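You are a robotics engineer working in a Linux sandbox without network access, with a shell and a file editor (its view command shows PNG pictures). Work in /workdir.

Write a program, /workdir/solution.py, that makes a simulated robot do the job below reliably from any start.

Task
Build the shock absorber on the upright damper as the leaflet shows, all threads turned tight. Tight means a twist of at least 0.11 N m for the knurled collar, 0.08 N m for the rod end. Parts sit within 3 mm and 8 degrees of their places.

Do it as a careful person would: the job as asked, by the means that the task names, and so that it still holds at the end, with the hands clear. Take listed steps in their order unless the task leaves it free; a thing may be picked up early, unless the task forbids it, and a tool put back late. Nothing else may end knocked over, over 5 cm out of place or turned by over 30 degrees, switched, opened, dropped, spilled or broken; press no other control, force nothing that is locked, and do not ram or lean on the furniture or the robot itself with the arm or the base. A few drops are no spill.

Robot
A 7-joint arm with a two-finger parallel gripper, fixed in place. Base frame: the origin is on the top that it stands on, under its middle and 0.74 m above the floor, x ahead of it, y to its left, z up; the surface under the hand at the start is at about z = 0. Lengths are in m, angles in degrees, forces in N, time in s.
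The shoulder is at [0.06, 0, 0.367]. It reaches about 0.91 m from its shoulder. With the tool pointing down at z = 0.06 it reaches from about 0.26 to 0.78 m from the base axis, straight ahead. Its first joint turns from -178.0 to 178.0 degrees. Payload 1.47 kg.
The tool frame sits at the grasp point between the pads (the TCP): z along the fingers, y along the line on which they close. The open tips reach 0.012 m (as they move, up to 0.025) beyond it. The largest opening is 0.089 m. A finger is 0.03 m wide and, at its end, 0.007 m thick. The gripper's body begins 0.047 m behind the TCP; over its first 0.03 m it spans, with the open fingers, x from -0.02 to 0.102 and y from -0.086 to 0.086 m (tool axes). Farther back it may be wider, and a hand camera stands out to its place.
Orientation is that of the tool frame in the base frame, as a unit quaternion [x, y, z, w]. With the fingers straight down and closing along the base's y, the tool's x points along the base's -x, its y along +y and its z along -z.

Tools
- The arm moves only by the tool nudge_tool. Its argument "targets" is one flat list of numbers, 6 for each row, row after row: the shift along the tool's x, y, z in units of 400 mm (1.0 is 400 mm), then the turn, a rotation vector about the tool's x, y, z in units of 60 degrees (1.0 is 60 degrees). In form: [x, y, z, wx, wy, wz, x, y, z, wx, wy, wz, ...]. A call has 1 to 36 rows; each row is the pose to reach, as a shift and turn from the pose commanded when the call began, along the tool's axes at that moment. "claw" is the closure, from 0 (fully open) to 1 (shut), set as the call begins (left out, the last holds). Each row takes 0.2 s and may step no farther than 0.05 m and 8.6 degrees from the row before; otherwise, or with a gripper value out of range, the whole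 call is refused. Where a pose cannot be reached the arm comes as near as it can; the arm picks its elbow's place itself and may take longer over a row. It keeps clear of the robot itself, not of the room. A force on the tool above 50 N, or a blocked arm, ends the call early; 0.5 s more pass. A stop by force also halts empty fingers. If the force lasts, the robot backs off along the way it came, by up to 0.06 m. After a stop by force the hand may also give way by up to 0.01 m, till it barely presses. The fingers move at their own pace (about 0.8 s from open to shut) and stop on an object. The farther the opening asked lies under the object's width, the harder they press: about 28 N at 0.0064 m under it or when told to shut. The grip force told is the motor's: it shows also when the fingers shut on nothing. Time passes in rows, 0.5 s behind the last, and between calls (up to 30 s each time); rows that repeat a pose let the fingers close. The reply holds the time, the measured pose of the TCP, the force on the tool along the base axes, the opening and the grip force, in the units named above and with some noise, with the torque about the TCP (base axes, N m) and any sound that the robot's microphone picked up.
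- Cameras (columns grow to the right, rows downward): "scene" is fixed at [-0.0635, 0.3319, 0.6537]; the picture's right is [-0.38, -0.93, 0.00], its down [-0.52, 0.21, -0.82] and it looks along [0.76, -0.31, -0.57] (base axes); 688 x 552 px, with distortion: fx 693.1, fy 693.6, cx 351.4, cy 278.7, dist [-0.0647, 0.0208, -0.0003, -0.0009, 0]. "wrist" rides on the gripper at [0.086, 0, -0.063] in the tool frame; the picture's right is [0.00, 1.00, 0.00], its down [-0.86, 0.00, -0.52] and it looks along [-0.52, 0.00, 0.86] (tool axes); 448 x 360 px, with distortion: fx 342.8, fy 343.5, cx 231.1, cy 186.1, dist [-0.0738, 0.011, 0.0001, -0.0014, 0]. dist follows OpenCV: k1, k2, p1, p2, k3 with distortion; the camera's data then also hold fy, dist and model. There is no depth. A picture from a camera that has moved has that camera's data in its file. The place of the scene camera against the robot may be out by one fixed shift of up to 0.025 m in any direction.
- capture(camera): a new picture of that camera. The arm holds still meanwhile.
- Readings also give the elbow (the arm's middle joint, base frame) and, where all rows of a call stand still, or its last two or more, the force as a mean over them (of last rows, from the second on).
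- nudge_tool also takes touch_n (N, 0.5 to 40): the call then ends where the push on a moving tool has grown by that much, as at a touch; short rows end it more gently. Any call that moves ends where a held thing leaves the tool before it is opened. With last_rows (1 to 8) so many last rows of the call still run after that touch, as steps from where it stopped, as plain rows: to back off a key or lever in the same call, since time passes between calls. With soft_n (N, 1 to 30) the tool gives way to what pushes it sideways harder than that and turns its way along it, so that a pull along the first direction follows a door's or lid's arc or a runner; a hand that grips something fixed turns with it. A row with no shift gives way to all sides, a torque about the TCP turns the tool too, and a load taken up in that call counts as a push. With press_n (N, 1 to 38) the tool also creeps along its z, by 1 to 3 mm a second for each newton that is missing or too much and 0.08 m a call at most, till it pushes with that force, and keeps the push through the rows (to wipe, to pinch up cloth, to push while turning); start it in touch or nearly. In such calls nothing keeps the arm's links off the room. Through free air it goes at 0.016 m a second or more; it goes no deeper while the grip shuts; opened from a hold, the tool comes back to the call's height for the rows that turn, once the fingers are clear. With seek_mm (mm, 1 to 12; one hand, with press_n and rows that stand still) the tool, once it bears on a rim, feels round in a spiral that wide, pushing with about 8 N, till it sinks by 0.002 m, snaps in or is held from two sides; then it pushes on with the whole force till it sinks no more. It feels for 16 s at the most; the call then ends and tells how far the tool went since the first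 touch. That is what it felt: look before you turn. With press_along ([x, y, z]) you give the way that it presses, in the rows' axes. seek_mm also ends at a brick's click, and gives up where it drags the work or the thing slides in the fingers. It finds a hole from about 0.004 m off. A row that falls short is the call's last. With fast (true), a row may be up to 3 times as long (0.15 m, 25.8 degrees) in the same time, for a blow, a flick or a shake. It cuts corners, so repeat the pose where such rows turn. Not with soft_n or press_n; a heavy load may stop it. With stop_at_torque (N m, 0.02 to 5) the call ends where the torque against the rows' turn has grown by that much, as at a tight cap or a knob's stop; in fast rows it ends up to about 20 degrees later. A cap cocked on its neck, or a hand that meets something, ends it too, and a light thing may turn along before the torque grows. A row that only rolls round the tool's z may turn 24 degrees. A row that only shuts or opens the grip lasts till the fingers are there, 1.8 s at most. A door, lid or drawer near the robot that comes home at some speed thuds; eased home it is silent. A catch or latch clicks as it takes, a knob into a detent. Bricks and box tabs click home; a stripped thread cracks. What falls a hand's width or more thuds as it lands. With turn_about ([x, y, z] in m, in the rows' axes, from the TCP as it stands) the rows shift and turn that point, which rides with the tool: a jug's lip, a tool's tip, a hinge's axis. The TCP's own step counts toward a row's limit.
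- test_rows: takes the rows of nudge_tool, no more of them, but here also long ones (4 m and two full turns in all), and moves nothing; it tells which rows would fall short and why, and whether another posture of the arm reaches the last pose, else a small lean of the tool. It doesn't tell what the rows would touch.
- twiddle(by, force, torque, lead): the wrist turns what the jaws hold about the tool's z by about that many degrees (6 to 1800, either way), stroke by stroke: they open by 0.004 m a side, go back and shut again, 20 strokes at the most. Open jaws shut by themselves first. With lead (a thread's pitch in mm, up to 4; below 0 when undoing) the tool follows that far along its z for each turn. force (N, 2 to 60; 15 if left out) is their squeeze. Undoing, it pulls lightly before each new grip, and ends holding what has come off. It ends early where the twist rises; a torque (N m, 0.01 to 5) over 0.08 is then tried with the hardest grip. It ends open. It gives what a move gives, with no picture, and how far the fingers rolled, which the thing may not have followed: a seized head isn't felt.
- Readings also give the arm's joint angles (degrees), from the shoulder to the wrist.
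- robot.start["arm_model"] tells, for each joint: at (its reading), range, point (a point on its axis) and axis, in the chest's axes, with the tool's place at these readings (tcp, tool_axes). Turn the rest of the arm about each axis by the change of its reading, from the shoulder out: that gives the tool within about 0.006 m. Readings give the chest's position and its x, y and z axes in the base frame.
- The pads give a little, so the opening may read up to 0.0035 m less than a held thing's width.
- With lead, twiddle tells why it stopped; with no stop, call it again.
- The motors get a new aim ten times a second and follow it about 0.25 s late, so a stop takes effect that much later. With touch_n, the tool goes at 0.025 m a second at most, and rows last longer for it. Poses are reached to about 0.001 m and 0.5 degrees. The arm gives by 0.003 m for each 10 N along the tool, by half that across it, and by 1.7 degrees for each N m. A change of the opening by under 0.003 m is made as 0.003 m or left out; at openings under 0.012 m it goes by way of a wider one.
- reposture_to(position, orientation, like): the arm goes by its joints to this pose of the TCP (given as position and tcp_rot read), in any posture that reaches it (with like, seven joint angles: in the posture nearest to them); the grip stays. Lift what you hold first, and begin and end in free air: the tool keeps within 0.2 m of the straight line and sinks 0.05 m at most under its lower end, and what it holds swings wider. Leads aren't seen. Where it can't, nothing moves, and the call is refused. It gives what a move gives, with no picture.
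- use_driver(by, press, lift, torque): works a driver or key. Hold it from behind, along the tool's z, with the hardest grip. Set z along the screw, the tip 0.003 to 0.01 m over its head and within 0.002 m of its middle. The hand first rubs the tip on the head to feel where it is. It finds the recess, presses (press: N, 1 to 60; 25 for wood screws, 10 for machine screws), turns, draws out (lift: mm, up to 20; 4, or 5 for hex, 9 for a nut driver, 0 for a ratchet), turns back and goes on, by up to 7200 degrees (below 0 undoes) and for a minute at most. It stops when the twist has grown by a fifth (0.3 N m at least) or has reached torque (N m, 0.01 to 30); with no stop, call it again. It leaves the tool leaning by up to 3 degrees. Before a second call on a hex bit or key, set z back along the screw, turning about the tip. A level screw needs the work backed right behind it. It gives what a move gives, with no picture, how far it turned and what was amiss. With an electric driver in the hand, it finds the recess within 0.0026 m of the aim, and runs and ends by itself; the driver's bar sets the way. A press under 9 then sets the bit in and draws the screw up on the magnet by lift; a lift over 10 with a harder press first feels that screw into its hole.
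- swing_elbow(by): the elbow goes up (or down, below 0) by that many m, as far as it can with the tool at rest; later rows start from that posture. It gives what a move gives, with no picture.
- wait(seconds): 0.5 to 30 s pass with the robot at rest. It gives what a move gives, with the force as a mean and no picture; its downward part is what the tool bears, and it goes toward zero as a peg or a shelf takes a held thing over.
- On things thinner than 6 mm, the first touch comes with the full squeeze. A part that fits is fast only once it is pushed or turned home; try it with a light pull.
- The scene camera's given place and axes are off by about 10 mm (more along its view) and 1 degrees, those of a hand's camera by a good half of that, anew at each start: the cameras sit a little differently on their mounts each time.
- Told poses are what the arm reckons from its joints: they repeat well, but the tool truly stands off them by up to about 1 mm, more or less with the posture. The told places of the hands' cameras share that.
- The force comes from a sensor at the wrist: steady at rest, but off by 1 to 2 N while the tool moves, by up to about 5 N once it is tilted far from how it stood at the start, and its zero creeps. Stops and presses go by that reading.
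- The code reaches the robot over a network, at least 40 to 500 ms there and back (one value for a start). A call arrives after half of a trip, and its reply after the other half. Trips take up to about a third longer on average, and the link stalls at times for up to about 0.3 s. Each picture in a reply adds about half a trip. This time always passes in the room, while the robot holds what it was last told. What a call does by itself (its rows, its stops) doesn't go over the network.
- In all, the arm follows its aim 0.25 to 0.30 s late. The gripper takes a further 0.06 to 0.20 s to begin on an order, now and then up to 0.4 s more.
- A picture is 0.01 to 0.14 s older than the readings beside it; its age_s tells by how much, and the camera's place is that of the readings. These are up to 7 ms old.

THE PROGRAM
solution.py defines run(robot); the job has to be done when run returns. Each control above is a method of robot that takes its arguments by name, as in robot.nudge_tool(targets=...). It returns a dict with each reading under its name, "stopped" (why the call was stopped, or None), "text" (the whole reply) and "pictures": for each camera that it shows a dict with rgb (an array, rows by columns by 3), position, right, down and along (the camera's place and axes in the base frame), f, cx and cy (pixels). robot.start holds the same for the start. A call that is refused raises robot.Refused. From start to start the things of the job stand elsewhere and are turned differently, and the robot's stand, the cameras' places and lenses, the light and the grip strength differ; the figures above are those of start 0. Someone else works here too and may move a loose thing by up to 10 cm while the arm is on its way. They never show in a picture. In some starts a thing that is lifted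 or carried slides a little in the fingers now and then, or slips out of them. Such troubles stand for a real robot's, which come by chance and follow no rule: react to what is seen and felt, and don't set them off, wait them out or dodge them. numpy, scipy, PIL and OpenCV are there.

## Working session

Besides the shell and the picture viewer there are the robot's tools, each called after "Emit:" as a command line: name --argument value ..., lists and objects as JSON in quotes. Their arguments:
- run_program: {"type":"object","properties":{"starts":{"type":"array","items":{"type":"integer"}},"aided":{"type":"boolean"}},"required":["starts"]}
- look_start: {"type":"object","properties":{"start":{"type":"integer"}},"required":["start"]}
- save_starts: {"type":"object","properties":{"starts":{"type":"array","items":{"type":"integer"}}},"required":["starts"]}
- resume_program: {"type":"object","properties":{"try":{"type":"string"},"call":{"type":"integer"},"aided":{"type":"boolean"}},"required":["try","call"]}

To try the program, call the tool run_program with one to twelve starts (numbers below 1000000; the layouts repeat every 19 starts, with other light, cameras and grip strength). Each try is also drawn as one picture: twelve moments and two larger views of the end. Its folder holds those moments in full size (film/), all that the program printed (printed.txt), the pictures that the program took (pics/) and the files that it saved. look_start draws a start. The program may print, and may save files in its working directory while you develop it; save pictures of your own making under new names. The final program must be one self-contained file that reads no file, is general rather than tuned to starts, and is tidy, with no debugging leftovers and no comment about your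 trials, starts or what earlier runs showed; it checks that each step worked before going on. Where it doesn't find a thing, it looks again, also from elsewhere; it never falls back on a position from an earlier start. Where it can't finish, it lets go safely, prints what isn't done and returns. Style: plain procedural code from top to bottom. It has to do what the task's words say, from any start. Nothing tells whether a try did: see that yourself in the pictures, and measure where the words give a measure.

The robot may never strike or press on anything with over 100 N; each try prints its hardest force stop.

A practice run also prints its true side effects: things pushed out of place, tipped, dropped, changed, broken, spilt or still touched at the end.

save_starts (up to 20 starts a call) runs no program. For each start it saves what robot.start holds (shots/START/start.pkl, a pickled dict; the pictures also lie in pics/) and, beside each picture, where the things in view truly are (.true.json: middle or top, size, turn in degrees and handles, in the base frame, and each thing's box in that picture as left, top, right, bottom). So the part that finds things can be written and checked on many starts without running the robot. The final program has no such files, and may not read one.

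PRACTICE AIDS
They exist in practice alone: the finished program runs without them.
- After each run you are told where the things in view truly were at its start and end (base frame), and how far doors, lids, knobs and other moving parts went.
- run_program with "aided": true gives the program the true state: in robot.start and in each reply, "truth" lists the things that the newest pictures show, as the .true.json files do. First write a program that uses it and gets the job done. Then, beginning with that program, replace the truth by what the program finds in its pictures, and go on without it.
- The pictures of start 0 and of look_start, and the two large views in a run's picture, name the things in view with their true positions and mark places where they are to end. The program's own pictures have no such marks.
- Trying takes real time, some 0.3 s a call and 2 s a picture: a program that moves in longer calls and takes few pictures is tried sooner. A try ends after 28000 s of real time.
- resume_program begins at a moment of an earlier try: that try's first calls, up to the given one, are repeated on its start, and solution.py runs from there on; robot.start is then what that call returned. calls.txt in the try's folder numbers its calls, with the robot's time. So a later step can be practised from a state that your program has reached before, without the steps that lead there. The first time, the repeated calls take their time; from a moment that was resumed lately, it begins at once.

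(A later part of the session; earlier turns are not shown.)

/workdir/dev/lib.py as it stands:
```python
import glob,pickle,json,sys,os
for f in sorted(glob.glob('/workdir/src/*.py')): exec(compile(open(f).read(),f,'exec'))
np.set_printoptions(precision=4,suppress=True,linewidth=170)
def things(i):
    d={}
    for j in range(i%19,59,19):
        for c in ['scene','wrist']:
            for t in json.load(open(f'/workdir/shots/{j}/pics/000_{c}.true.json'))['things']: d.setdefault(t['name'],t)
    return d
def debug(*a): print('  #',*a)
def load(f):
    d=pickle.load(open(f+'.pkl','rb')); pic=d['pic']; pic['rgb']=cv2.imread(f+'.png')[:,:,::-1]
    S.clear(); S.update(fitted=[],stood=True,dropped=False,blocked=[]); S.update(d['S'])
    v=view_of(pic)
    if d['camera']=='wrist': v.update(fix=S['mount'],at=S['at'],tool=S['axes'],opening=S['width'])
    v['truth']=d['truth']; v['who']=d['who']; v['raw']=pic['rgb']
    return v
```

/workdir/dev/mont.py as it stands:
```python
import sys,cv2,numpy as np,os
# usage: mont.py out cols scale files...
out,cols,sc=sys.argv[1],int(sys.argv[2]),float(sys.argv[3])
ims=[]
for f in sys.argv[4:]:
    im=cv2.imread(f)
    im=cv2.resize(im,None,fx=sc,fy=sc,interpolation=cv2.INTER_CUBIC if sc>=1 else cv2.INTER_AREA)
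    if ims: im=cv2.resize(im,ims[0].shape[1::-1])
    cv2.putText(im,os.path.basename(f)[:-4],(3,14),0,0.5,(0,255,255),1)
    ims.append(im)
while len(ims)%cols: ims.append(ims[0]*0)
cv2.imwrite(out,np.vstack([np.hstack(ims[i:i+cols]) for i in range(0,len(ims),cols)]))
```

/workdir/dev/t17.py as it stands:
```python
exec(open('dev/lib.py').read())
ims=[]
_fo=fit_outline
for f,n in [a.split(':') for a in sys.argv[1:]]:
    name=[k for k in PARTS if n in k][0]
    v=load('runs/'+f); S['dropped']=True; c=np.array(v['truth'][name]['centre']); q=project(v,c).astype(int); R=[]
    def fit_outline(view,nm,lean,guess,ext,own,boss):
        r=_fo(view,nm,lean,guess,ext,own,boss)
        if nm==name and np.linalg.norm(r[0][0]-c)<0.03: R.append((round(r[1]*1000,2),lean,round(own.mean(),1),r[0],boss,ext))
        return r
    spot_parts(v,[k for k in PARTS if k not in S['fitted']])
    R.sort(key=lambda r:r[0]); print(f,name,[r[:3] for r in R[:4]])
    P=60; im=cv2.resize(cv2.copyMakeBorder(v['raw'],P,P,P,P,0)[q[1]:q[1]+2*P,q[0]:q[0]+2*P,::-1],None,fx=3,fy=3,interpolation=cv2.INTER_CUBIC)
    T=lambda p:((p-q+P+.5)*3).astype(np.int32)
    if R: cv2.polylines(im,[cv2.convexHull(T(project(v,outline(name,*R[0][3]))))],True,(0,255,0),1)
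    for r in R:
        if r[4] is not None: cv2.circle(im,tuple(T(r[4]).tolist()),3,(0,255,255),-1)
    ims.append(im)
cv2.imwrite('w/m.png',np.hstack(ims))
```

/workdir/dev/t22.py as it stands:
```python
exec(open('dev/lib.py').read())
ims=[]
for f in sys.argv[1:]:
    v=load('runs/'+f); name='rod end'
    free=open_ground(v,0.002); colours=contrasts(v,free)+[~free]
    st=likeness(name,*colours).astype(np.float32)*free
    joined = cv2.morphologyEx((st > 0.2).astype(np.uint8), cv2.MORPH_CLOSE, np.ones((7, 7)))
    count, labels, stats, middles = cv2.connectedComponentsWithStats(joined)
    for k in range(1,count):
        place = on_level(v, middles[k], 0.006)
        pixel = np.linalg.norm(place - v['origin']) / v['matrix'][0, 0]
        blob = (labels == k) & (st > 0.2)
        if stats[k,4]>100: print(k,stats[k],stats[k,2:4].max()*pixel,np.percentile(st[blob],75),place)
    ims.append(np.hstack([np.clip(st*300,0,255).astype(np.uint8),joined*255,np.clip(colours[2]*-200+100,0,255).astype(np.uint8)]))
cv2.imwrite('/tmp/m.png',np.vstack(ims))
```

```bash
cd /workdir && for s in 34 1011; do echo == $s; awk '/depth rod end/{f=1} f' runs/049_start$s/log.txt | grep -v PIC | sed -E 's/ j \[.*\]//; s/<tighten_rod_end<fit//; s/<put_on<fit//' | cut -c1-170 > /tmp/l.txt; head -24 /tmp/l.txt; echo ...; tail -32 /tmp/l.txt; done
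```

```text
== 34
  # depth rod end 0.13
c310 t638 nud 1 move<rise<lower<put_on  p [ 311.4 -346.1  173.3] yl -44.9 -0.1 e [-0.7  0.1  0.2] F [-0.2, -0.2, 0.1] T [0.01, -0.03, 0.0] w 0.01  
c311 t639 nud 1 move<lower  p [ 313.5 -342.8  172.9] yl -44.9 -0.1 e [-1.1  0.2 -0.2] F [-0.3, -0.2, 0.0] T [0.02, -0.05, 0.01] w 0.01  
c312 t640 nud 3 move<touch_down<lower<put_on {'touch_n': 3} p [ 314.9 -343.5  166.3] yl -44.9 -0.3 e [ 0.3 -0.5  4.7] F [1.9, -2.5, -4.7] T [-0.03, -0.07, -0.01] w 0.01 S
  # depth rod end 0.1282 [0.6 0.1] True
c313 t642 nud 3 catch_thread  p [ 314.4 -343.4  166.6] yl -44.9 -0.4 e [-0.5  0.1  1.8] F [2.6, -1.2, -0.3] T [0.01, -0.11, 0.0] w 0.01  
c314 t643 nud 3 move<catch_thread  p [ 314.9 -343.5  166.5] yl -62.0 -0.2 e [0.  0.  1.7] F [3.6, -1.3, -1.5] T [-0.01, -0.14, 0.01] w 0.01  
c315 t644 nud 1 move<holds<catch_thread<put_on  p [ 314.8 -343.5  166.5] yl -62.0 -0.3 e [-0.1  0.   0.2] F [3.7, -2.1, -3.0] T [-0.03, -0.08, 0.01] w 0.01  
c316 t645 nud 9 move<holds<catch_thread<put_on {'touch_n': 5} p [ 314.8 -343.5  166.5] yl -62.0 -0.3 e [-0.1  0.  -6.8] F [3.4, -1.3, -0.8] T [-0.05, -0.02, 0.0] w 0.01 S
c317 t646 nud 1 move<holds<catch_thread<put_on  p [ 314.8 -343.5  166.5] yl -62.0 -0.3 e [-0.1  0.   0.2] F [3.1, -1.2, -0.7] T [-0.04, -0.04, 0.01] w 0.01  
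c318 t648 nud 9 catch_thread {'stop_at_torque': 0.15} p [ 314.7 -343.4  166.6] yl -54.5 -0.6 e [-0.2  0.1  0.3] F [0.9, -0.3, 0.8] T [0.06, -0.05, -0.2] w 0.0104 STOP sto
  # ! back -0.21 -9.4
c319 t649 nud 1 move<holds<catch_thread<put_on  p [ 314.7 -343.4  166.6] yl -54.5 -0.6 e [-0.2  0.1  0.3] F [0.5, -0.2, 0.4] T [0.07, -0.05, -0.22] w 0.0104  
c320 t651 nud 9 move<holds<catch_thread<put_on {'touch_n': 5} p [ 314.7 -343.4  166.6] yl -54.7 -0.5 e [-0.2  0.1 -6.7] F [-0.1, -0.2, 0.0] T [0.06, -0.06, -0.24] w 0.010
c321 t652 nud 1 move<holds<catch_thread<put_on  p [ 314.7 -343.4  166.6] yl -54.3 -0.5 e [-0.2  0.1  0.3] F [0.0, 0.4, 0.2] T [0.04, -0.03, -0.36] w 0.0104  
c322 t653 nud 3 jaws<screw {'claw': 0.983} p [ 314.7 -343.4  166.6] yl -54.3 -0.5 e [-0.2  0.1  0.3] F [0.1, 0.2, 0.2] T [0.05, -0.01, -0.36] w 0.0104  
c323 t658 nud 18 sweep<screw {'stop_at_torque': 0.066} p [ 314.8 -343.4  166.4] yl 225.2 -0.1 e [ 0.1  0.  -0. ] F [0.0, -0.3, 0.2] T [0.04, -0.01, 0.02] w 0.01  
  # twist 0.38 turned 80 yaw -90
c324 t660 nud 3 jaws<screw {'claw': 0.612} p [ 314.8 -343.4  166.3] yl 225.3 -0.1 e [ 0.1  0.  -0.1] F [-0.2, -0.3, 0.0] T [0.03, -0.03, 0.01] w 0.034  
c325 t662 nud 3 jaws<screw {'claw': 0.983} p [ 314.8 -343.4  166.3] yl 225.3 -0.1 e [ 0.1  0.  -0.1] F [-0.2, -0.4, 0.0] T [0.03, -0.03, -0.01] w 0.01  
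c326 t664 nud 3 jaws<screw {'claw': 0.612} p [ 314.7 -343.4  166.3] yl 225.3 -0.1 e [ 0.   0.  -0.1] F [-0.6, -0.2, 0.1] T [0.01, -0.09, 0.01] w 0.034  
c327 t666 nud 10 sweep<screw  p [ 314.9 -343.8  166.8] yl 45.4 -0.3 e [ 0.2 -0.4  0.4] F [-0.3, -0.2, -0.1] T [0.02, -0.05, 0.01] w 0.034  
c328 t668 nud 3 jaws<screw {'claw': 0.983} p [ 314.7 -343.6  166.6] yl 45.3 -0.3 e [ 0.  -0.2  0.2] F [-1.1, 0.7, 0.1] T [0.0, -0.06, 0.01] w 0.01  
c329 t677 nud 36 sweep<screw {'stop_at_torque': 0.066} p [ 314.9 -343.2  166.2] yl 247.3 0.0 e [0.2 0.2 0.1] F [-0.1, 0.2, 0.3] T [0.01, -0.04, 0.01] w 0.01  
...
c375 t837 nud 5 sweep<screw {'stop_at_torque': 0.066} p [ 314.9 -343.3  162.3] yl 225.2 0.1 e [ 0.2  0.1 -0.1] F [-0.4, 0.0, 0.5] T [-0.01, 0.0, 0.01] w 0.01  
  # twist 0.01 turned 1888 yaw -90
c376 t838 nud 3 jaws<screw {'claw': 0.612} p [ 315.1 -343.4  162.6] yl 225.2 0.1 e [0.4 0.  0.2] F [-0.1, 0.0, 0.2] T [-0.03, -0.02, -0.01] w 0.034  
c377 t841 nud 10 sweep<screw  p [ 315.3 -343.1  162.5] yl 45.6 0.2 e [0.6 0.3 0.1] F [-0.2, -0.2, 0.1] T [0.02, -0.05, 0.01] w 0.034  
c378 t843 nud 3 jaws<screw {'claw': 0.983} p [ 315.  -343.3  162.6] yl 45.5 0.1 e [0.3 0.1 0.2] F [-1.9, 1.0, 0.3] T [0.09, -0.03, -0.01] w 0.01  
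c379 t852 nud 36 sweep<screw {'stop_at_torque': 0.066} p [ 314.9 -343.3  162.2] yl 247.2 -0.1 e [0.2 0.1 0.1] F [-0.2, 0.3, 0.3] T [-0.01, -0.07, 0.01] w 0.01  
c380 t853 nud 5 sweep<screw {'stop_at_torque': 0.066} p [ 315.  -343.3  162.1] yl 225.5 0.2 e [0.3 0.1 0.1] F [-0.4, 0.1, 0.1] T [0.01, -0.04, 0.0] w 0.01  
  # twist -0.01 turned 2068 yaw -90
c381 t855 nud 3 jaws<screw {'claw': 0.612} p [ 315.2 -343.5  162.3] yl 225.5 0.2 e [ 0.5 -0.1  0.3] F [-0.5, -0.1, -0.1] T [0.0, -0.06, -0.01] w 0.0348  
c382 t858 nud 10 sweep<screw  p [ 315.3 -343.8  162.8] yl 45.5 0.1 e [ 0.6 -0.4  0.8] F [0.3, -0.9, -0.2] T [0.1, 0.02, -0.02] w 0.0348  
c383 t860 nud 3 jaws<screw {'claw': 0.983} p [ 315.1 -343.3  162.4] yl 45.3 0.1 e [0.4 0.1 0.4] F [-1.6, 1.4, 0.2] T [0.02, -0.03, 0.0] w 0.01  
c384 t865 nud 36 sweep<screw {'stop_at_torque': 0.066} p [ 315.  -343.4  162.1] yl -42.3 0.0 e [0.3 0.  0.3] F [-0.1, 0.2, 0.1] T [-0.02, -0.06, -0.05] w 0.01 STOP stoppe
  # twist -0.03 turned 2155 yaw 3
c385 t866 nud 1 sweep<screw  p [ 315.  -343.4  162.1] yl -44.0 0.0 e [0.3 0.  0.3] F [-0.2, -0.3, 0.6] T [0.03, -0.02, 0.09] w 0.01  
  # twist 0.11 turned 2157 yaw 1
c386 t867 nud 1 sweep<screw  p [ 315.  -343.4  162. ] yl -46.0 0.0 e [0.3 0.  0.2] F [-0.3, -0.3, 0.3] T [0.01, -0.06, 0.09] w 0.01  
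  # twist 0.11 turned 2159 yaw -1
c387 t868 nud 1 sweep<screw  p [ 315.  -343.4  162. ] yl -48.0 0.0 e [0.3 0.  0.2] F [-0.3, -0.6, 0.4] T [0.04, -0.02, 0.12] w 0.01  
  # twist 0.14 turned 2161 yaw -3
c388 t870 nud 3 jaws<screw {'claw': 0.612} p [ 315.  -343.4  162. ] yl -48.2 0.0 e [0.3 0.  0.2] F [-0.2, -0.1, 0.3] T [-0.01, -0.03, 0.0] w 0.034  
c389 t872 nud 3 jaws<screw {'claw': 0.983} p [ 315.  -343.4  162. ] yl -48.2 0.0 e [0.3 0.  0.2] F [-0.4, -0.2, 0.3] T [0.01, -0.05, 0.01] w 0.01  
c390 t873 nud 20 sweep<screw {'stop_at_torque': 0.066} p [ 315.  -343.4  162. ] yl -49.6 -0.1 e [0.3 0.  0.2] F [-0.2, 0.1, 0.5] T [-0.01, -0.03, -0.11] w 0.01 STOP stopp
  # twist -0.11 turned 2169 yaw -5
c391 t874 nud 1 sweep<screw  p [ 315.  -343.4  162. ] yl -51.0 0.0 e [0.3 0.  0.2] F [-0.5, -0.5, 0.2] T [0.01, -0.06, 0.13] w 0.01  
  # twist 0.13 turned 2171 yaw -7
c392 t875 nud 1 sweep<screw  p [ 315.  -343.4  161.9] yl -52.9 0.2 e [0.3 0.  0.1] F [-0.6, -0.6, 0.3] T [0.01, -0.09, 0.13] w 0.01  
  # twist 0.13 turned 2173 yaw -9
c393 t876 nud 1 sweep<screw  p [ 315.  -343.5  161.9] yl -54.9 0.1 e [ 0.3 -0.1  0.1] F [-0.9, -0.2, 0.4] T [0.02, -0.12, 0.14] w 0.01  
  # twist 0.14 turned 2175 yaw -11
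c394 t877 nud 3 jaws<screw {'claw': 0.612} p [ 315.  -343.5  161.9] yl -55.4 0.1 e [ 0.3 -0.1  0.1] F [-0.3, -0.1, 0.1] T [0.0, -0.05, 0.0] w 0.034  
  # tight rod end 0.13987143402070357 2175.379224351982 -10.547555255357054
c395 t878 nud 2 move<rise  p [ 314.2 -343.1  232.4] yl -55.4 -0.1 e [-0.5  0.3  0.6] F [-0.5, 0.1, 0.2] T [-0.04, -0.07, 0.0] w 0.034  
== 1011
  # depth rod end 0.1305
c377 t678 nud 1 move<rise<lower<put_on  p [ 239.8 -275.4  174.7] yl -45.2 0.0 e [ 0.1  0.9 -0.4] F [-0.1, 0.3, -0.8] T [-0.03, -0.02, -0.01] w 0.0101  
c378 t679 nud 1 move<lower  p [ 243.7 -271.4  174.8] yl -45.0 0.1 e [ 0.4  0.6 -0.3] F [0.2, 0.2, -0.7] T [-0.02, 0.01, 0.0] w 0.0101  
c379 t680 nud 4 move<touch_down<lower<put_on {'touch_n': 3} p [ 244.  -272.4  168. ] yl -45.2 0.1 e [ 0.7 -0.4  5.4] F [1.2, -1.6, -3.9] T [-0.03, 0.0, -0.01] w 0.0101 ST
  # depth rod end 0.1284 [ 0.7 -0.2] True
c380 t682 nud 3 catch_thread  p [ 243.9 -271.7  168.1] yl -45.2 -0.1 e [-0.1  0.7  1.6] F [-0.1, -1.9, -0.3] T [-0.13, -0.09, -0.01] w 0.0101  
c381 t683 nud 3 move<catch_thread  p [ 243.6 -272.2  167.8] yl -62.4 -0.1 e [-0.4  0.2  1.3] F [0.4, -3.1, 1.5] T [-0.03, 0.11, 0.01] w 0.0101  
c382 t684 nud 1 move<holds<catch_thread<put_on  p [ 243.5 -272.2  167.8] yl -62.3 -0.3 e [-0.5  0.2 -0.2] F [3.5, -5.0, -4.6] T [-0.06, 0.0, 0.0] w 0.0101  
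c383 t685 nud 9 move<holds<catch_thread<put_on {'touch_n': 5} p [ 243.6 -272.3  167.8] yl -62.4 0.0 e [-0.4  0.1 -7.2] F [1.2, -1.3, -0.6] T [0.03, 0.07, 0.0] w 0.0101 ST
c384 t686 nud 1 move<holds<catch_thread<put_on  p [ 243.6 -272.2  167.8] yl -62.4 -0.1 e [-0.4  0.2 -0.2] F [0.7, -3.1, -1.4] T [-0.02, 0.1, 0.0] w 0.0101  
c385 t688 nud 9 catch_thread {'stop_at_torque': 0.15} p [ 243.7 -272.1  167.8] yl -55.8 -0.0 e [-0.3  0.3 -0.2] F [0.4, -1.2, -0.2] T [0.06, -0.01, -0.14] w 0.0101 STOP s
  # ! back -0.14 -10.5
c386 t688 nud 1 move<holds<catch_thread<put_on  p [ 243.7 -272.1  167.8] yl -55.8 -0.0 e [-0.3  0.3 -0.2] F [0.3, -0.7, -0.1] T [0.06, 0.02, -0.14] w 0.0101  
c387 t690 nud 9 move<holds<catch_thread<put_on {'touch_n': 5} p [ 243.7 -272.1  167.8] yl -55.8 -0.0 e [-0.3  0.3 -7.2] F [0.2, -0.3, -0.1] T [0.08, 0.02, -0.15] w 0.0101
c388 t690 nud 1 move<holds<catch_thread<put_on  p [ 243.8 -272.2  167.8] yl -55.9 0.1 e [-0.2  0.2 -0.2] F [-2.7, -0.2, 0.9] T [0.08, 0.07, -0.14] w 0.0101  
c389 t692 nud 3 jaws<screw {'claw': 0.983} p [ 243.8 -272.2  167.8] yl -55.9 0.1 e [-0.2  0.2 -0.2] F [-2.5, -0.2, 0.3] T [0.05, 0.08, -0.15] w 0.0101  
c390 t698 nud 18 sweep<screw {'stop_at_torque': 0.066} p [ 243.  -272.4  168. ] yl 225.0 0.0 e [-0.8 -0.2  0.4] F [-3.0, 0.2, 0.3] T [-0.03, 0.14, 0.02] w 0.0101  
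  # twist 0.159 turned 80 yaw -90
c391 t699 nud 1 sweep<screw  p [ 243.1 -272.4  167.9] yl 222.9 -0.1 e [-0.7 -0.2  0.3] F [-3.0, 0.2, 0.2] T [-0.06, 0.1, 0.01] w 0.0101  
  # twist 0.149 turned 82 yaw -92
c392 t700 nud 1 sweep<screw  p [ 243.1 -272.4  167.9] yl 220.9 -0.1 e [-0.7 -0.2  0.3] F [-3.5, 0.6, 0.4] T [-0.08, 0.08, 0.02] w 0.0101  
  # twist 0.159 turned 84 yaw -94
c393 t700 nud 1 sweep<screw  p [ 242.9 -272.4  167.9] yl 218.9 0.0 e [-0.9 -0.2  0.3] F [-3.4, -0.4, -0.6] T [-0.06, 0.14, 0.01] w 0.0101  
  # twist 0.149 turned 86 yaw -96
...
c446 t854 nud 3 jaws<screw {'claw': 0.612} p [ 244.  -272.6  164.5] yl 224.8 0.1 e [ 0.2 -0.4  0.5] F [0.1, 0.0, -0.6] T [0.01, 0.01, 0.0] w 0.0339  
c447 t857 nud 10 sweep<screw  p [ 243.8 -272.4  164.2] yl 45.0 -0.1 e [ 0.  -0.2  0.2] F [0.0, -0.1, -0.6] T [0.02, 0.0, -0.01] w 0.0339  
c448 t858 nud 3 jaws<screw {'claw': 0.983} p [ 243.3 -271.9  164.2] yl 45.0 -0.1 e [-0.5  0.3  0.2] F [-1.2, 1.6, -0.2] T [0.08, 0.11, -0.02] w 0.0101  
c449 t868 nud 36 sweep<screw {'stop_at_torque': 0.066} p [ 243.5 -271.9  163.9] yl 247.2 0.1 e [-0.3  0.3  0.3] F [-3.0, 3.2, 1.0] T [0.09, 0.19, 0.01] w 0.0101  
c450 t870 nud 5 sweep<screw {'stop_at_torque': 0.066} p [ 243.5 -271.8  163.8] yl 224.9 0.0 e [-0.3  0.4  0.2] F [-2.7, 2.5, 0.6] T [0.11, 0.17, 0.01] w 0.0101  
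  # twist 0.021 turned 1900 yaw -90
c451 t872 nud 3 jaws<screw {'claw': 0.612} p [ 243.5 -271.7  163.7] yl 224.9 0.1 e [-0.3  0.5  0.1] F [0.3, -0.2, -0.6] T [0.05, 0.05, 0.0] w 0.0339  
c452 t874 nud 10 sweep<screw  p [ 244.3 -272.6  163.6] yl 45.2 0.0 e [ 0.5 -0.4  0. ] F [0.3, 0.0, -0.6] T [0.02, 0.06, 0.0] w 0.0339  
c453 t876 nud 3 jaws<screw {'claw': 0.983} p [ 243.8 -271.7  163.3] yl 44.7 -0.0 e [ 0.   0.5 -0.3] F [-1.6, 1.9, -0.5] T [0.04, 0.06, -0.02] w 0.0101  
c454 t884 nud 36 sweep<screw {'stop_at_torque': 0.066} p [ 243.6 -272.1  163. ] yl 246.7 -0.1 e [-0.2  0.1 -0.2] F [-2.8, 0.8, 0.0] T [0.04, 0.15, 0.01] w 0.0101  
c455 t885 nud 5 sweep<screw {'stop_at_torque': 0.066} p [ 243.5 -272.1  163. ] yl 224.9 -0.1 e [-0.3  0.1 -0.2] F [-2.8, 1.3, 0.0] T [0.02, 0.12, 0.02] w 0.0101  
  # twist 0.02 turned 2080 yaw -90
c456 t887 nud 3 jaws<screw {'claw': 0.612} p [ 244.5 -272.3  162.9] yl 224.9 -0.2 e [ 0.7 -0.1 -0.3] F [0.5, 0.1, -0.7] T [0.0, 0.07, 0.0] w 0.0339  
c457 t889 nud 10 sweep<screw  p [ 243.8 -272.6  163.3] yl 44.9 -0.1 e [ 0.  -0.4  0.1] F [0.7, -0.1, -0.6] T [0.01, 0.1, 0.0] w 0.0339  
c458 t891 nud 3 jaws<screw {'claw': 0.983} p [ 243.3 -272.1  163.2] yl 44.8 -0.1 e [-0.5  0.1  0. ] F [-1.7, 1.7, -0.2] T [0.08, 0.1, -0.01] w 0.0101  
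c459 t896 nud 36 sweep<screw {'stop_at_torque': 0.066} p [ 243.5 -271.9  163. ] yl -44.4 0.3 e [-0.3  0.3  0. ] F [-0.6, 1.1, -0.7] T [-0.02, 0.07, -0.07] w 0.0101 STOP s
  # twist -0.07 turned 2169 yaw 1
c460 t897 nud 1 sweep<screw  p [ 243.5 -271.9  163. ] yl -45.7 0.3 e [-0.3  0.3  0. ] F [-0.1, 0.3, -0.8] T [0.03, 0.09, 0.1] w 0.0101  
  # twist 0.1 turned 2171 yaw -1
c461 t898 nud 1 sweep<screw  p [ 243.5 -271.9  163. ] yl -48.0 0.3 e [-0.3  0.3  0. ] F [-0.2, 0.6, -0.6] T [-0.04, 0.01, 0.12] w 0.0101  
  # twist 0.12 turned 2173 yaw -3
c462 t898 nud 1 sweep<screw  p [ 243.5 -271.9  163. ] yl -49.9 0.3 e [-0.3  0.3  0. ] F [-0.1, 0.3, -0.8] T [-0.01, 0.0, 0.11] w 0.0101  
  # twist 0.11 turned 2175 yaw -5
c463 t899 nud 1 sweep<screw  p [ 243.6 -271.9  163. ] yl -51.7 0.3 e [-0.2  0.3  0. ] F [0.5, 0.0, -0.4] T [0.04, 0.11, 0.13] w 0.0101  
  # twist 0.13 turned 2177 yaw -7
c464 t900 nud 1 sweep<screw  p [ 243.6 -271.9  163. ] yl -53.6 0.3 e [-0.2  0.3  0. ] F [0.4, 0.0, -0.6] T [0.03, 0.06, 0.13] w 0.0101  
  # twist 0.13 turned 2179 yaw -9
c465 t901 nud 1 sweep<screw  p [ 243.6 -271.9  163. ] yl -55.5 0.4 e [-0.2  0.3  0. ] F [0.1, 0.2, -0.4] T [0.0, 0.03, 0.16] w 0.0101  
  # twist 0.16 turned 2181 yaw -11
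c466 t902 nud 3 jaws<screw {'claw': 0.612} p [ 243.6 -271.9  163. ] yl -56.1 0.4 e [-0.2  0.3  0. ] F [-0.1, -0.3, -0.6] T [0.05, -0.02, 0.0] w 0.0339  
  # tight rod end 0.16016506464507507 2180.6167747026802 -11.074390659446578
c467 t904 nud 2 move<rise  p [ 243.5 -271.7  232.7] yl -55.9 -0.2 e [-0.3  0.5 -0.3] F [0.6, 0.1, -0.6] T [-0.01, 0.1, -0.01] w 0.0339  
```

```bash
cd /workdir && awk '/way spring divider/{f=1} f' runs/049_start1013/log.txt | grep -E "#|PIC" | cut -c1-250 | head -24; grep -E "# (survey|leaflet)" runs/049_start1013/log.txt | cut -c1-700
```

```text
  # way spring divider (np.float64(3.9930231059933945), 20, 0.048)
c153 PIC 021 wrist look<scan<inspect<fetch<fit 
  # scan {}
c157 PIC 022 wrist look<scan<search<inspect<fetch 
  # scan {'spring divider': ([157.9, 198.1, 4.5], np.float64(1.0), np.float64(0.4), np.float64(1.0)), 'rod end': ([252.2, 267.3, 6.3], np.float64(-0.1), np.float64(1.1), np.float64(1.0))}
  # way spring divider (np.float64(3.7014477441411273), 20, 0.048)
c161 PIC 023 wrist look<scan<inspect<fetch<fit 
  # scan {}
c164 PIC 024 wrist look<scan<search<inspect<fetch 
  # scan {'spring divider': ([157.7, 198.2, 4.5], np.float64(1.0), np.float64(0.4), np.float64(1.0)), 'rod end': ([254.0, 267.3, 6.3], np.float64(-0.1), np.float64(1.7), np.float64(1.0))}
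  # way spring divider (np.float64(3.7418223439319718), 20, 0.048)
c167 PIC 025 wrist look<scan<inspect<fetch<fit 
  # scan {}
c171 PIC 026 wrist look<scan<search<inspect<fetch 
  # scan {'spring divider': ([158.1, 198.2, 4.5], np.float64(1.0), np.float64(0.4), np.float64(1.0)), 'rod end': ([252.8, 267.6, 6.3], np.float64(-0.1), np.float64(1.5), np.float64(1.0))}
  # way spring divider (np.float64(3.6483975385101814), 20, 0.048)
c174 PIC 027 wrist look<scan<inspect<fetch<fit 
  # scan {}
c177 PIC 028 wrist look<scan<search<inspect<fetch 
  # scan {'spring divider': ([158.3, 198.3, 4.5], np.float64(1.0), np.float64(0.5), np.float64(1.0)), 'rod end': ([254.1, 267.8, 6.3], np.float64(-0.1), np.float64(1.7), np.float64(1.0))}
  # way spring divider (np.float64(3.6244529539918986), 20, 0.048)
c180 PIC 029 wrist look<scan<inspect<fetch<fit 
  # scan {}
c183 PIC 030 wrist look<scan<search<inspect<fetch 
  # leaflet (np.float32(1.4829065), array([0.4332, 0.2819, 0.    ]), np.float64(42.90886347865871))
  # survey {'bump stop': ([438.0, 360.3, 6.5], np.float64(1.0), np.float64(0.2), np.float64(1.0)), 'long spring': ([327.8, 451.8, 24.0], np.float64(1.0), np.float64(0.3), np.float64(1.0)), 'spring cup': ([431.2, 537.4, 6.0], np.float64(1.0), np.float64(0.3), np.float64(1.0)), 'knurled collar': ([184.6, 400.4, 4.5], np.float64(1.0), np.float64(0.3), np.float64(1.0)), 'short spring': ([261.2, 501.7, 11.0], np.float64(1.0), np.float64(0.3), np.float64(1.0)), 'spring divider': ([156.9, 198.7, 4.5], np.float64(1.0), np.float64(0.4), np.float64(1.0)), 'rod end': ([250.2, 265.1, 6.3], np.float64(-0.1), np.float64(0.3), np.float64(1.0))}
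```

```bash
cd /workdir; for d in runs/03[58]* runs/04[6789]*; do echo "$(basename $d) $(grep -E '# ! (back|loose)|# tight rod' $d/log.txt | sed -E 's/  # ! //; s/  # tight rod end/T/; s/([0-9]\.[0-9]{2})[0-9]+/\1/g' | tr '\n' ' ')"; done
```

```text
--
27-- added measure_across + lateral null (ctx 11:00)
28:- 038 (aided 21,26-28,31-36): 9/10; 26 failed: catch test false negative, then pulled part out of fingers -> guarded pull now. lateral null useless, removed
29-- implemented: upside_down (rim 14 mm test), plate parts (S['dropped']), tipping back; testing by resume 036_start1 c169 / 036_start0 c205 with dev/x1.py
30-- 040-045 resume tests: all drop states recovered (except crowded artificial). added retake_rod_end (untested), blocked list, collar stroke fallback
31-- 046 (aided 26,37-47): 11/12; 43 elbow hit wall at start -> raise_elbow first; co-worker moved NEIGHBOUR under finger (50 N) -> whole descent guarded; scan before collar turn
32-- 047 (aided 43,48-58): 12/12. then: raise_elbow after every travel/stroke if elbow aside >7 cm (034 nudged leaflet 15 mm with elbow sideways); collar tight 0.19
035_start12 back -0.02 -1.0 T 0.37 2161.41 -2.41 
035_start13 back -0.03 -1.1 T 0.30 2161.25 -2.25 
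035_start15 back -0.03 -1.2 T 0.37 2161.91 -2.91 
035_start16 back -0.02 -1.1 T 0.36 2161.87 -2.87 
035_start17 back -0.02 -0.8 T 0.42 2162.09 -3.09 
035_start18 back -0.01 -1.1 T 0.44 2162.55 -3.55 
038_start21 back -0.02 -1.1 T 0.36 2161.93 -3.08 
038_start26 
038_start27 back -0.04 -1.1 T 0.40 2162.42 -3.69 
038_start28 back -0.02 -0.9 T 0.44 2162.53 -3.56 
038_start31 back -0.01 -0.9 T 0.46 2162.52 -3.54 
038_start32 back -0.03 -1.0 T 0.49 2162.59 -3.63 
038_start33 back -0.0 -1.3 T 0.43 2162.16 -3.44 
038_start34 back -0.01 -1.1 T 0.47 2162.57 -3.52 
038_start35 back -0.01 -1.2 T 0.33 2162.06 -3.27 
038_start36 back -0.02 -0.8 T 0.41 2161.45 -2.67 
046_start26 back -0.02 -1.5 T 0.34 2161.40 -2.43 
046_start37 back -0.03 -1.0 T 0.30 2161.43 -2.43 
046_start38 back 0.02 -1.5 T 0.23 2160.80 -1.83 
046_start39 back -0.02 -1.2 T 0.34 2161.76 -2.80 
046_start40 back -0.01 -1.3 T 0.29 2160.65 -1.90 
046_start41 back -0.01 -1.2 T 0.36 2161.60 -2.68 
046_start42 back -0.03 -0.8 T 0.34 2161.76 -2.73 
046_start43 
046_start44 back -0.02 -1.4 T 0.38 2161.97 -3.10 
046_start45 back 0.01 -1.3 T 0.36 2161.20 -2.11 
046_start46 back -0.0 -1.1 T 0.31 2160.93 -1.53 
046_start47 back 0.0 -1.3 T 0.24 2161.61 -2.47 
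047_start43 back -0.01 -0.8 T 0.48 2163.16 -4.09 
047_start48 back -0.01 -1.1 T 0.46 2162.56 -3.73 
047_start49 back -0.02 -1.2 T 0.49 2163.02 -4.34 
047_start50 back -0.02 -1.1 T 0.23 2160.93 -2.06 
047_start51 back -0.02 -1.1 T 0.28 2161.09 -2.01 
047_start52 back -0.01 -1.5 T 0.36 2161.48 -2.51 
047_start53 back -0.03 -1.1 T 0.41 2162.35 -3.32 
047_start54 back -0.02 -1.3 T 0.25 2161.37 -2.41 
047_start55 back -0.02 -1.5 T 0.24 2160.43 -1.69 
047_start56 back -0.02 -0.9 T 0.44 2162.31 -3.24 
047_start57 back 0.0 -10.4 T 0.41 2152.99 -3.34 
047_start58 back -0.0 -1.6 T 0.36 2162.42 -3.55 
048_start1001 back -0.01 -1.4 T 0.45 2162.74 -4.06 
048_start1002 back -0.01 -0.8 T 0.36 2161.44 -2.39 
048_start1003 back -0.01 -1.5 T 0.30 2161.00 -2.14 
048_start1004 back -0.02 -1.0 T 0.42 2162.12 -3.06 
048_start1005 back -0.02 -1.2 T 0.40 2162.00 -2.89 
048_start34 
048_start52 back -0.01 -1.4 T 0.27 2160.92 -1.89 
048_start56 back -0.01 -1.0 T 0.30 2161.69 -2.61 
049_start1006 back -0.01 -0.7 T 0.34 2161.87 -2.69 
049_start1007 back -0.01 -1.5 T 0.46 2162.80 -3.90 
049_start1008 back 0.01 -1.2 T 0.35 2161.92 -3.01 
049_start1009 back -0.04 -1.5 T 0.37 2161.75 -2.76 
049_start1010 back -0.03 -12.4 T 0.23 2149.76 -2.13 
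049_start1011 back -0.14 -10.5 T 0.16 2180.61 -11.07 
049_start1012 back -0.03 -1.1 T 0.19 2161.10 -2.11 
049_start1013 
049_start1019 back -0.01 -1.0 T 0.47 2162.02 -2.59 
049_start1022 back -0.02 -1.1 T 0.24 2160.97 -2.05 
049_start1024 back -0.01 -1.2 T 0.39 2161.62 -2.63 
049_start34 back -0.21 -9.4 T 0.13 2175.37 -10.54 
```

```bash
cd /workdir && for d in runs/049* runs/047_start57; do echo "$(basename $d) $(awk '/depth rod end/{f=1} f' $d/log.txt | grep -E '# twist' | awk '$5>2100{printf "%s@%s ", $3,$7}')"; done
```

```text
049_start1006 -0.06@19 0.09@17 0.1@15 0.1@13 0.12@11 0.12@9 0.15@7 0.15@5 0.15@3 0.15@1 0.16@-1 0.36@-3 
049_start1007 -0.051@18 0.079@16 0.099@14 0.119@12 0.119@10 0.139@8 0.139@6 0.149@4 0.139@2 0.149@0 0.159@-2 0.479@-4 
049_start1008 -0.06@15 0.09@13 0.11@11 0.11@9 0.12@7 0.12@5 0.14@3 0.14@1 0.11@-1 0.35@-3 
049_start1009 -0.08@17 0.09@15 0.11@13 0.1@11 0.08@9 0.13@7 0.12@5 0.14@3 0.14@1 0.15@-1 0.38@-3 
049_start1010 -0.08@16 0.08@14 0.1@12 0.12@10 0.12@8 0.13@6 0.15@4 0.12@2 0.14@0 0.24@-2 
049_start1011 -0.07@1 0.1@-1 0.12@-3 0.11@-5 0.13@-7 0.13@-9 0.16@-11 
049_start1012 -0.07@16 0.08@14 0.091@12 0.131@10 0.12@8 0.141@6 0.14@4 0.15@2 0.16@0 0.21@-2 
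049_start1013 
049_start1019 -0.071@20 0.059@18 0.069@16 0.03@14 -0.031@7 0.15@5 0.15@3 0.15@1 0.179@-1 0.46@-3 
049_start1022 -0.08@16 0.09@14 0.1@12 0.1@10 0.12@8 0.14@6 0.16@4 0.16@2 0.16@0 0.25@-2 
049_start1024 -0.07@15 0.07@13 0.05@11 0.09@9 0.11@7 0.13@5 0.13@3 0.12@1 0.14@-1 0.37@-3 
049_start34 -0.03@3 0.11@1 0.11@-1 0.14@-3 -0.11@-5 0.13@-7 0.13@-9 0.14@-11 
047_start57 -0.08@17 0.07@15 0.09@13 0.11@11 0.12@9 0.13@7 0.15@5 0.14@3 0.15@1 0.15@-1 0.42@-3 
```

```bash
cd /workdir && python dev/mont.py /tmp/m.png 4 1 runs/049_start1013/02{1,2,3,5}.png; cat dev/x1.py dev/xbuild.sh; python dev/t17.py 049_start1013/021:divider 049_start1013/023:divider 049_start1013/025:divider
```

```text
PKL = '036_start0/048'


def experiment():
    S['aim'] = S['at'], S['axes']
    S.update(dropped=True, blocked=[])
    for name in ('short spring', 'spring cup'):
        try:
            fetch(name)
            set_down(*standing_place(name, 0))
            print('ok', name)
        except Trouble as e:
            print(name, e)
# sh dev/xbuild.sh dev/x1.py : experiment build; the file defines PKL and experiment()
cd /workdir
cat src/*.py dev/wrap.py $1 > solution.py
cat >> solution.py <<'F'


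def run(robot):
    S.clear(); S.update(pickle.load(open('/workdir/runs/' + PKL + '.pkl', 'rb'))['S']); S['robot'] = Logged(robot)
    experiment()
F
python -m py_compile solution.py
049_start1013/021 spring divider []
049_start1013/023 spring divider []
049_start1013/025 spring divider []
```

View /tmp/m.png

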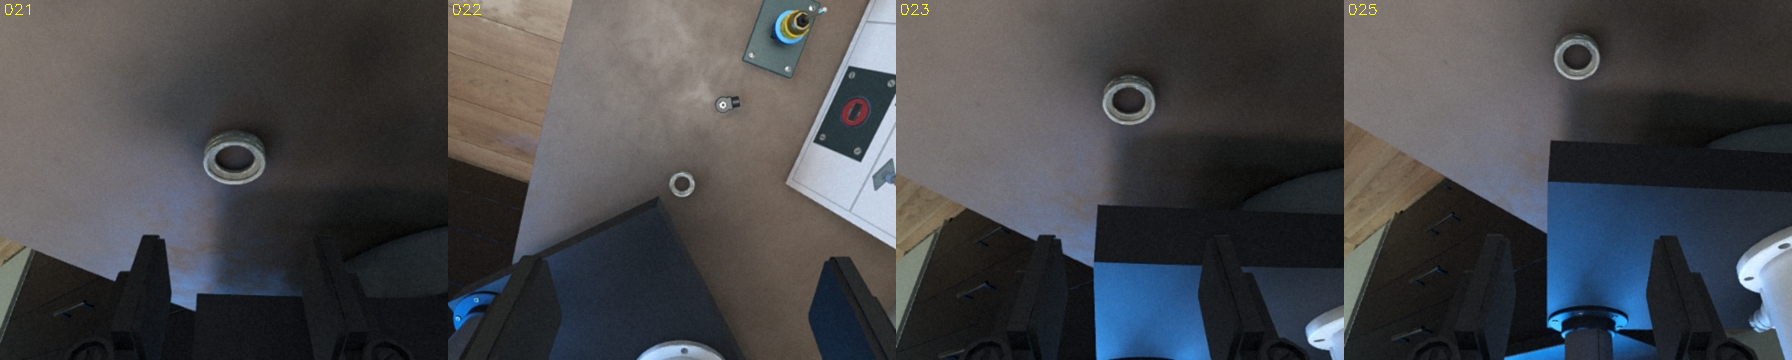

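```bash
cd /workdir && sed -i "s/name='rod end'/name=os.environ.get('N','rod end')/" dev/t22.py && N="spring divider" python dev/t22.py 049_start1013/021 049_start1013/023 030_start6/025
```

```text
20 [  166   135   185   177 12488] 0.11814160498032898 0.769034 [0.0968 0.1974 0.006 ]
29 [   0  254   26   85 1177] 0.09679232650113828 0.8588707 [-0.0346  0.404   0.006 ]
5 [ 206   76  187   59 4992] 0.11668763660529563 0.4545887 [0.1542 0.1648 0.006 ]
7 [275 187  22  21 161] 0.018208289632818706 0.26384664 [0.0606 0.148  0.006 ]
8 [ 119  198   98   71 1996] 0.09411863691983142 0.82663214 [0.0014 0.2425 0.006 ]
11 [   0  236   36  104 1801] 0.15917605489257108 1.0371034 [-0.1392  0.4687  0.006 ]
1 [ 190   69  214   76 4665] 0.09857761725050003 0.6754656 [0.1566 0.1772 0.006 ]
2 [   23   120   252   134 13764] 0.16966456952108644 0.48695883 [0.0614 0.2383 0.006 ]
```

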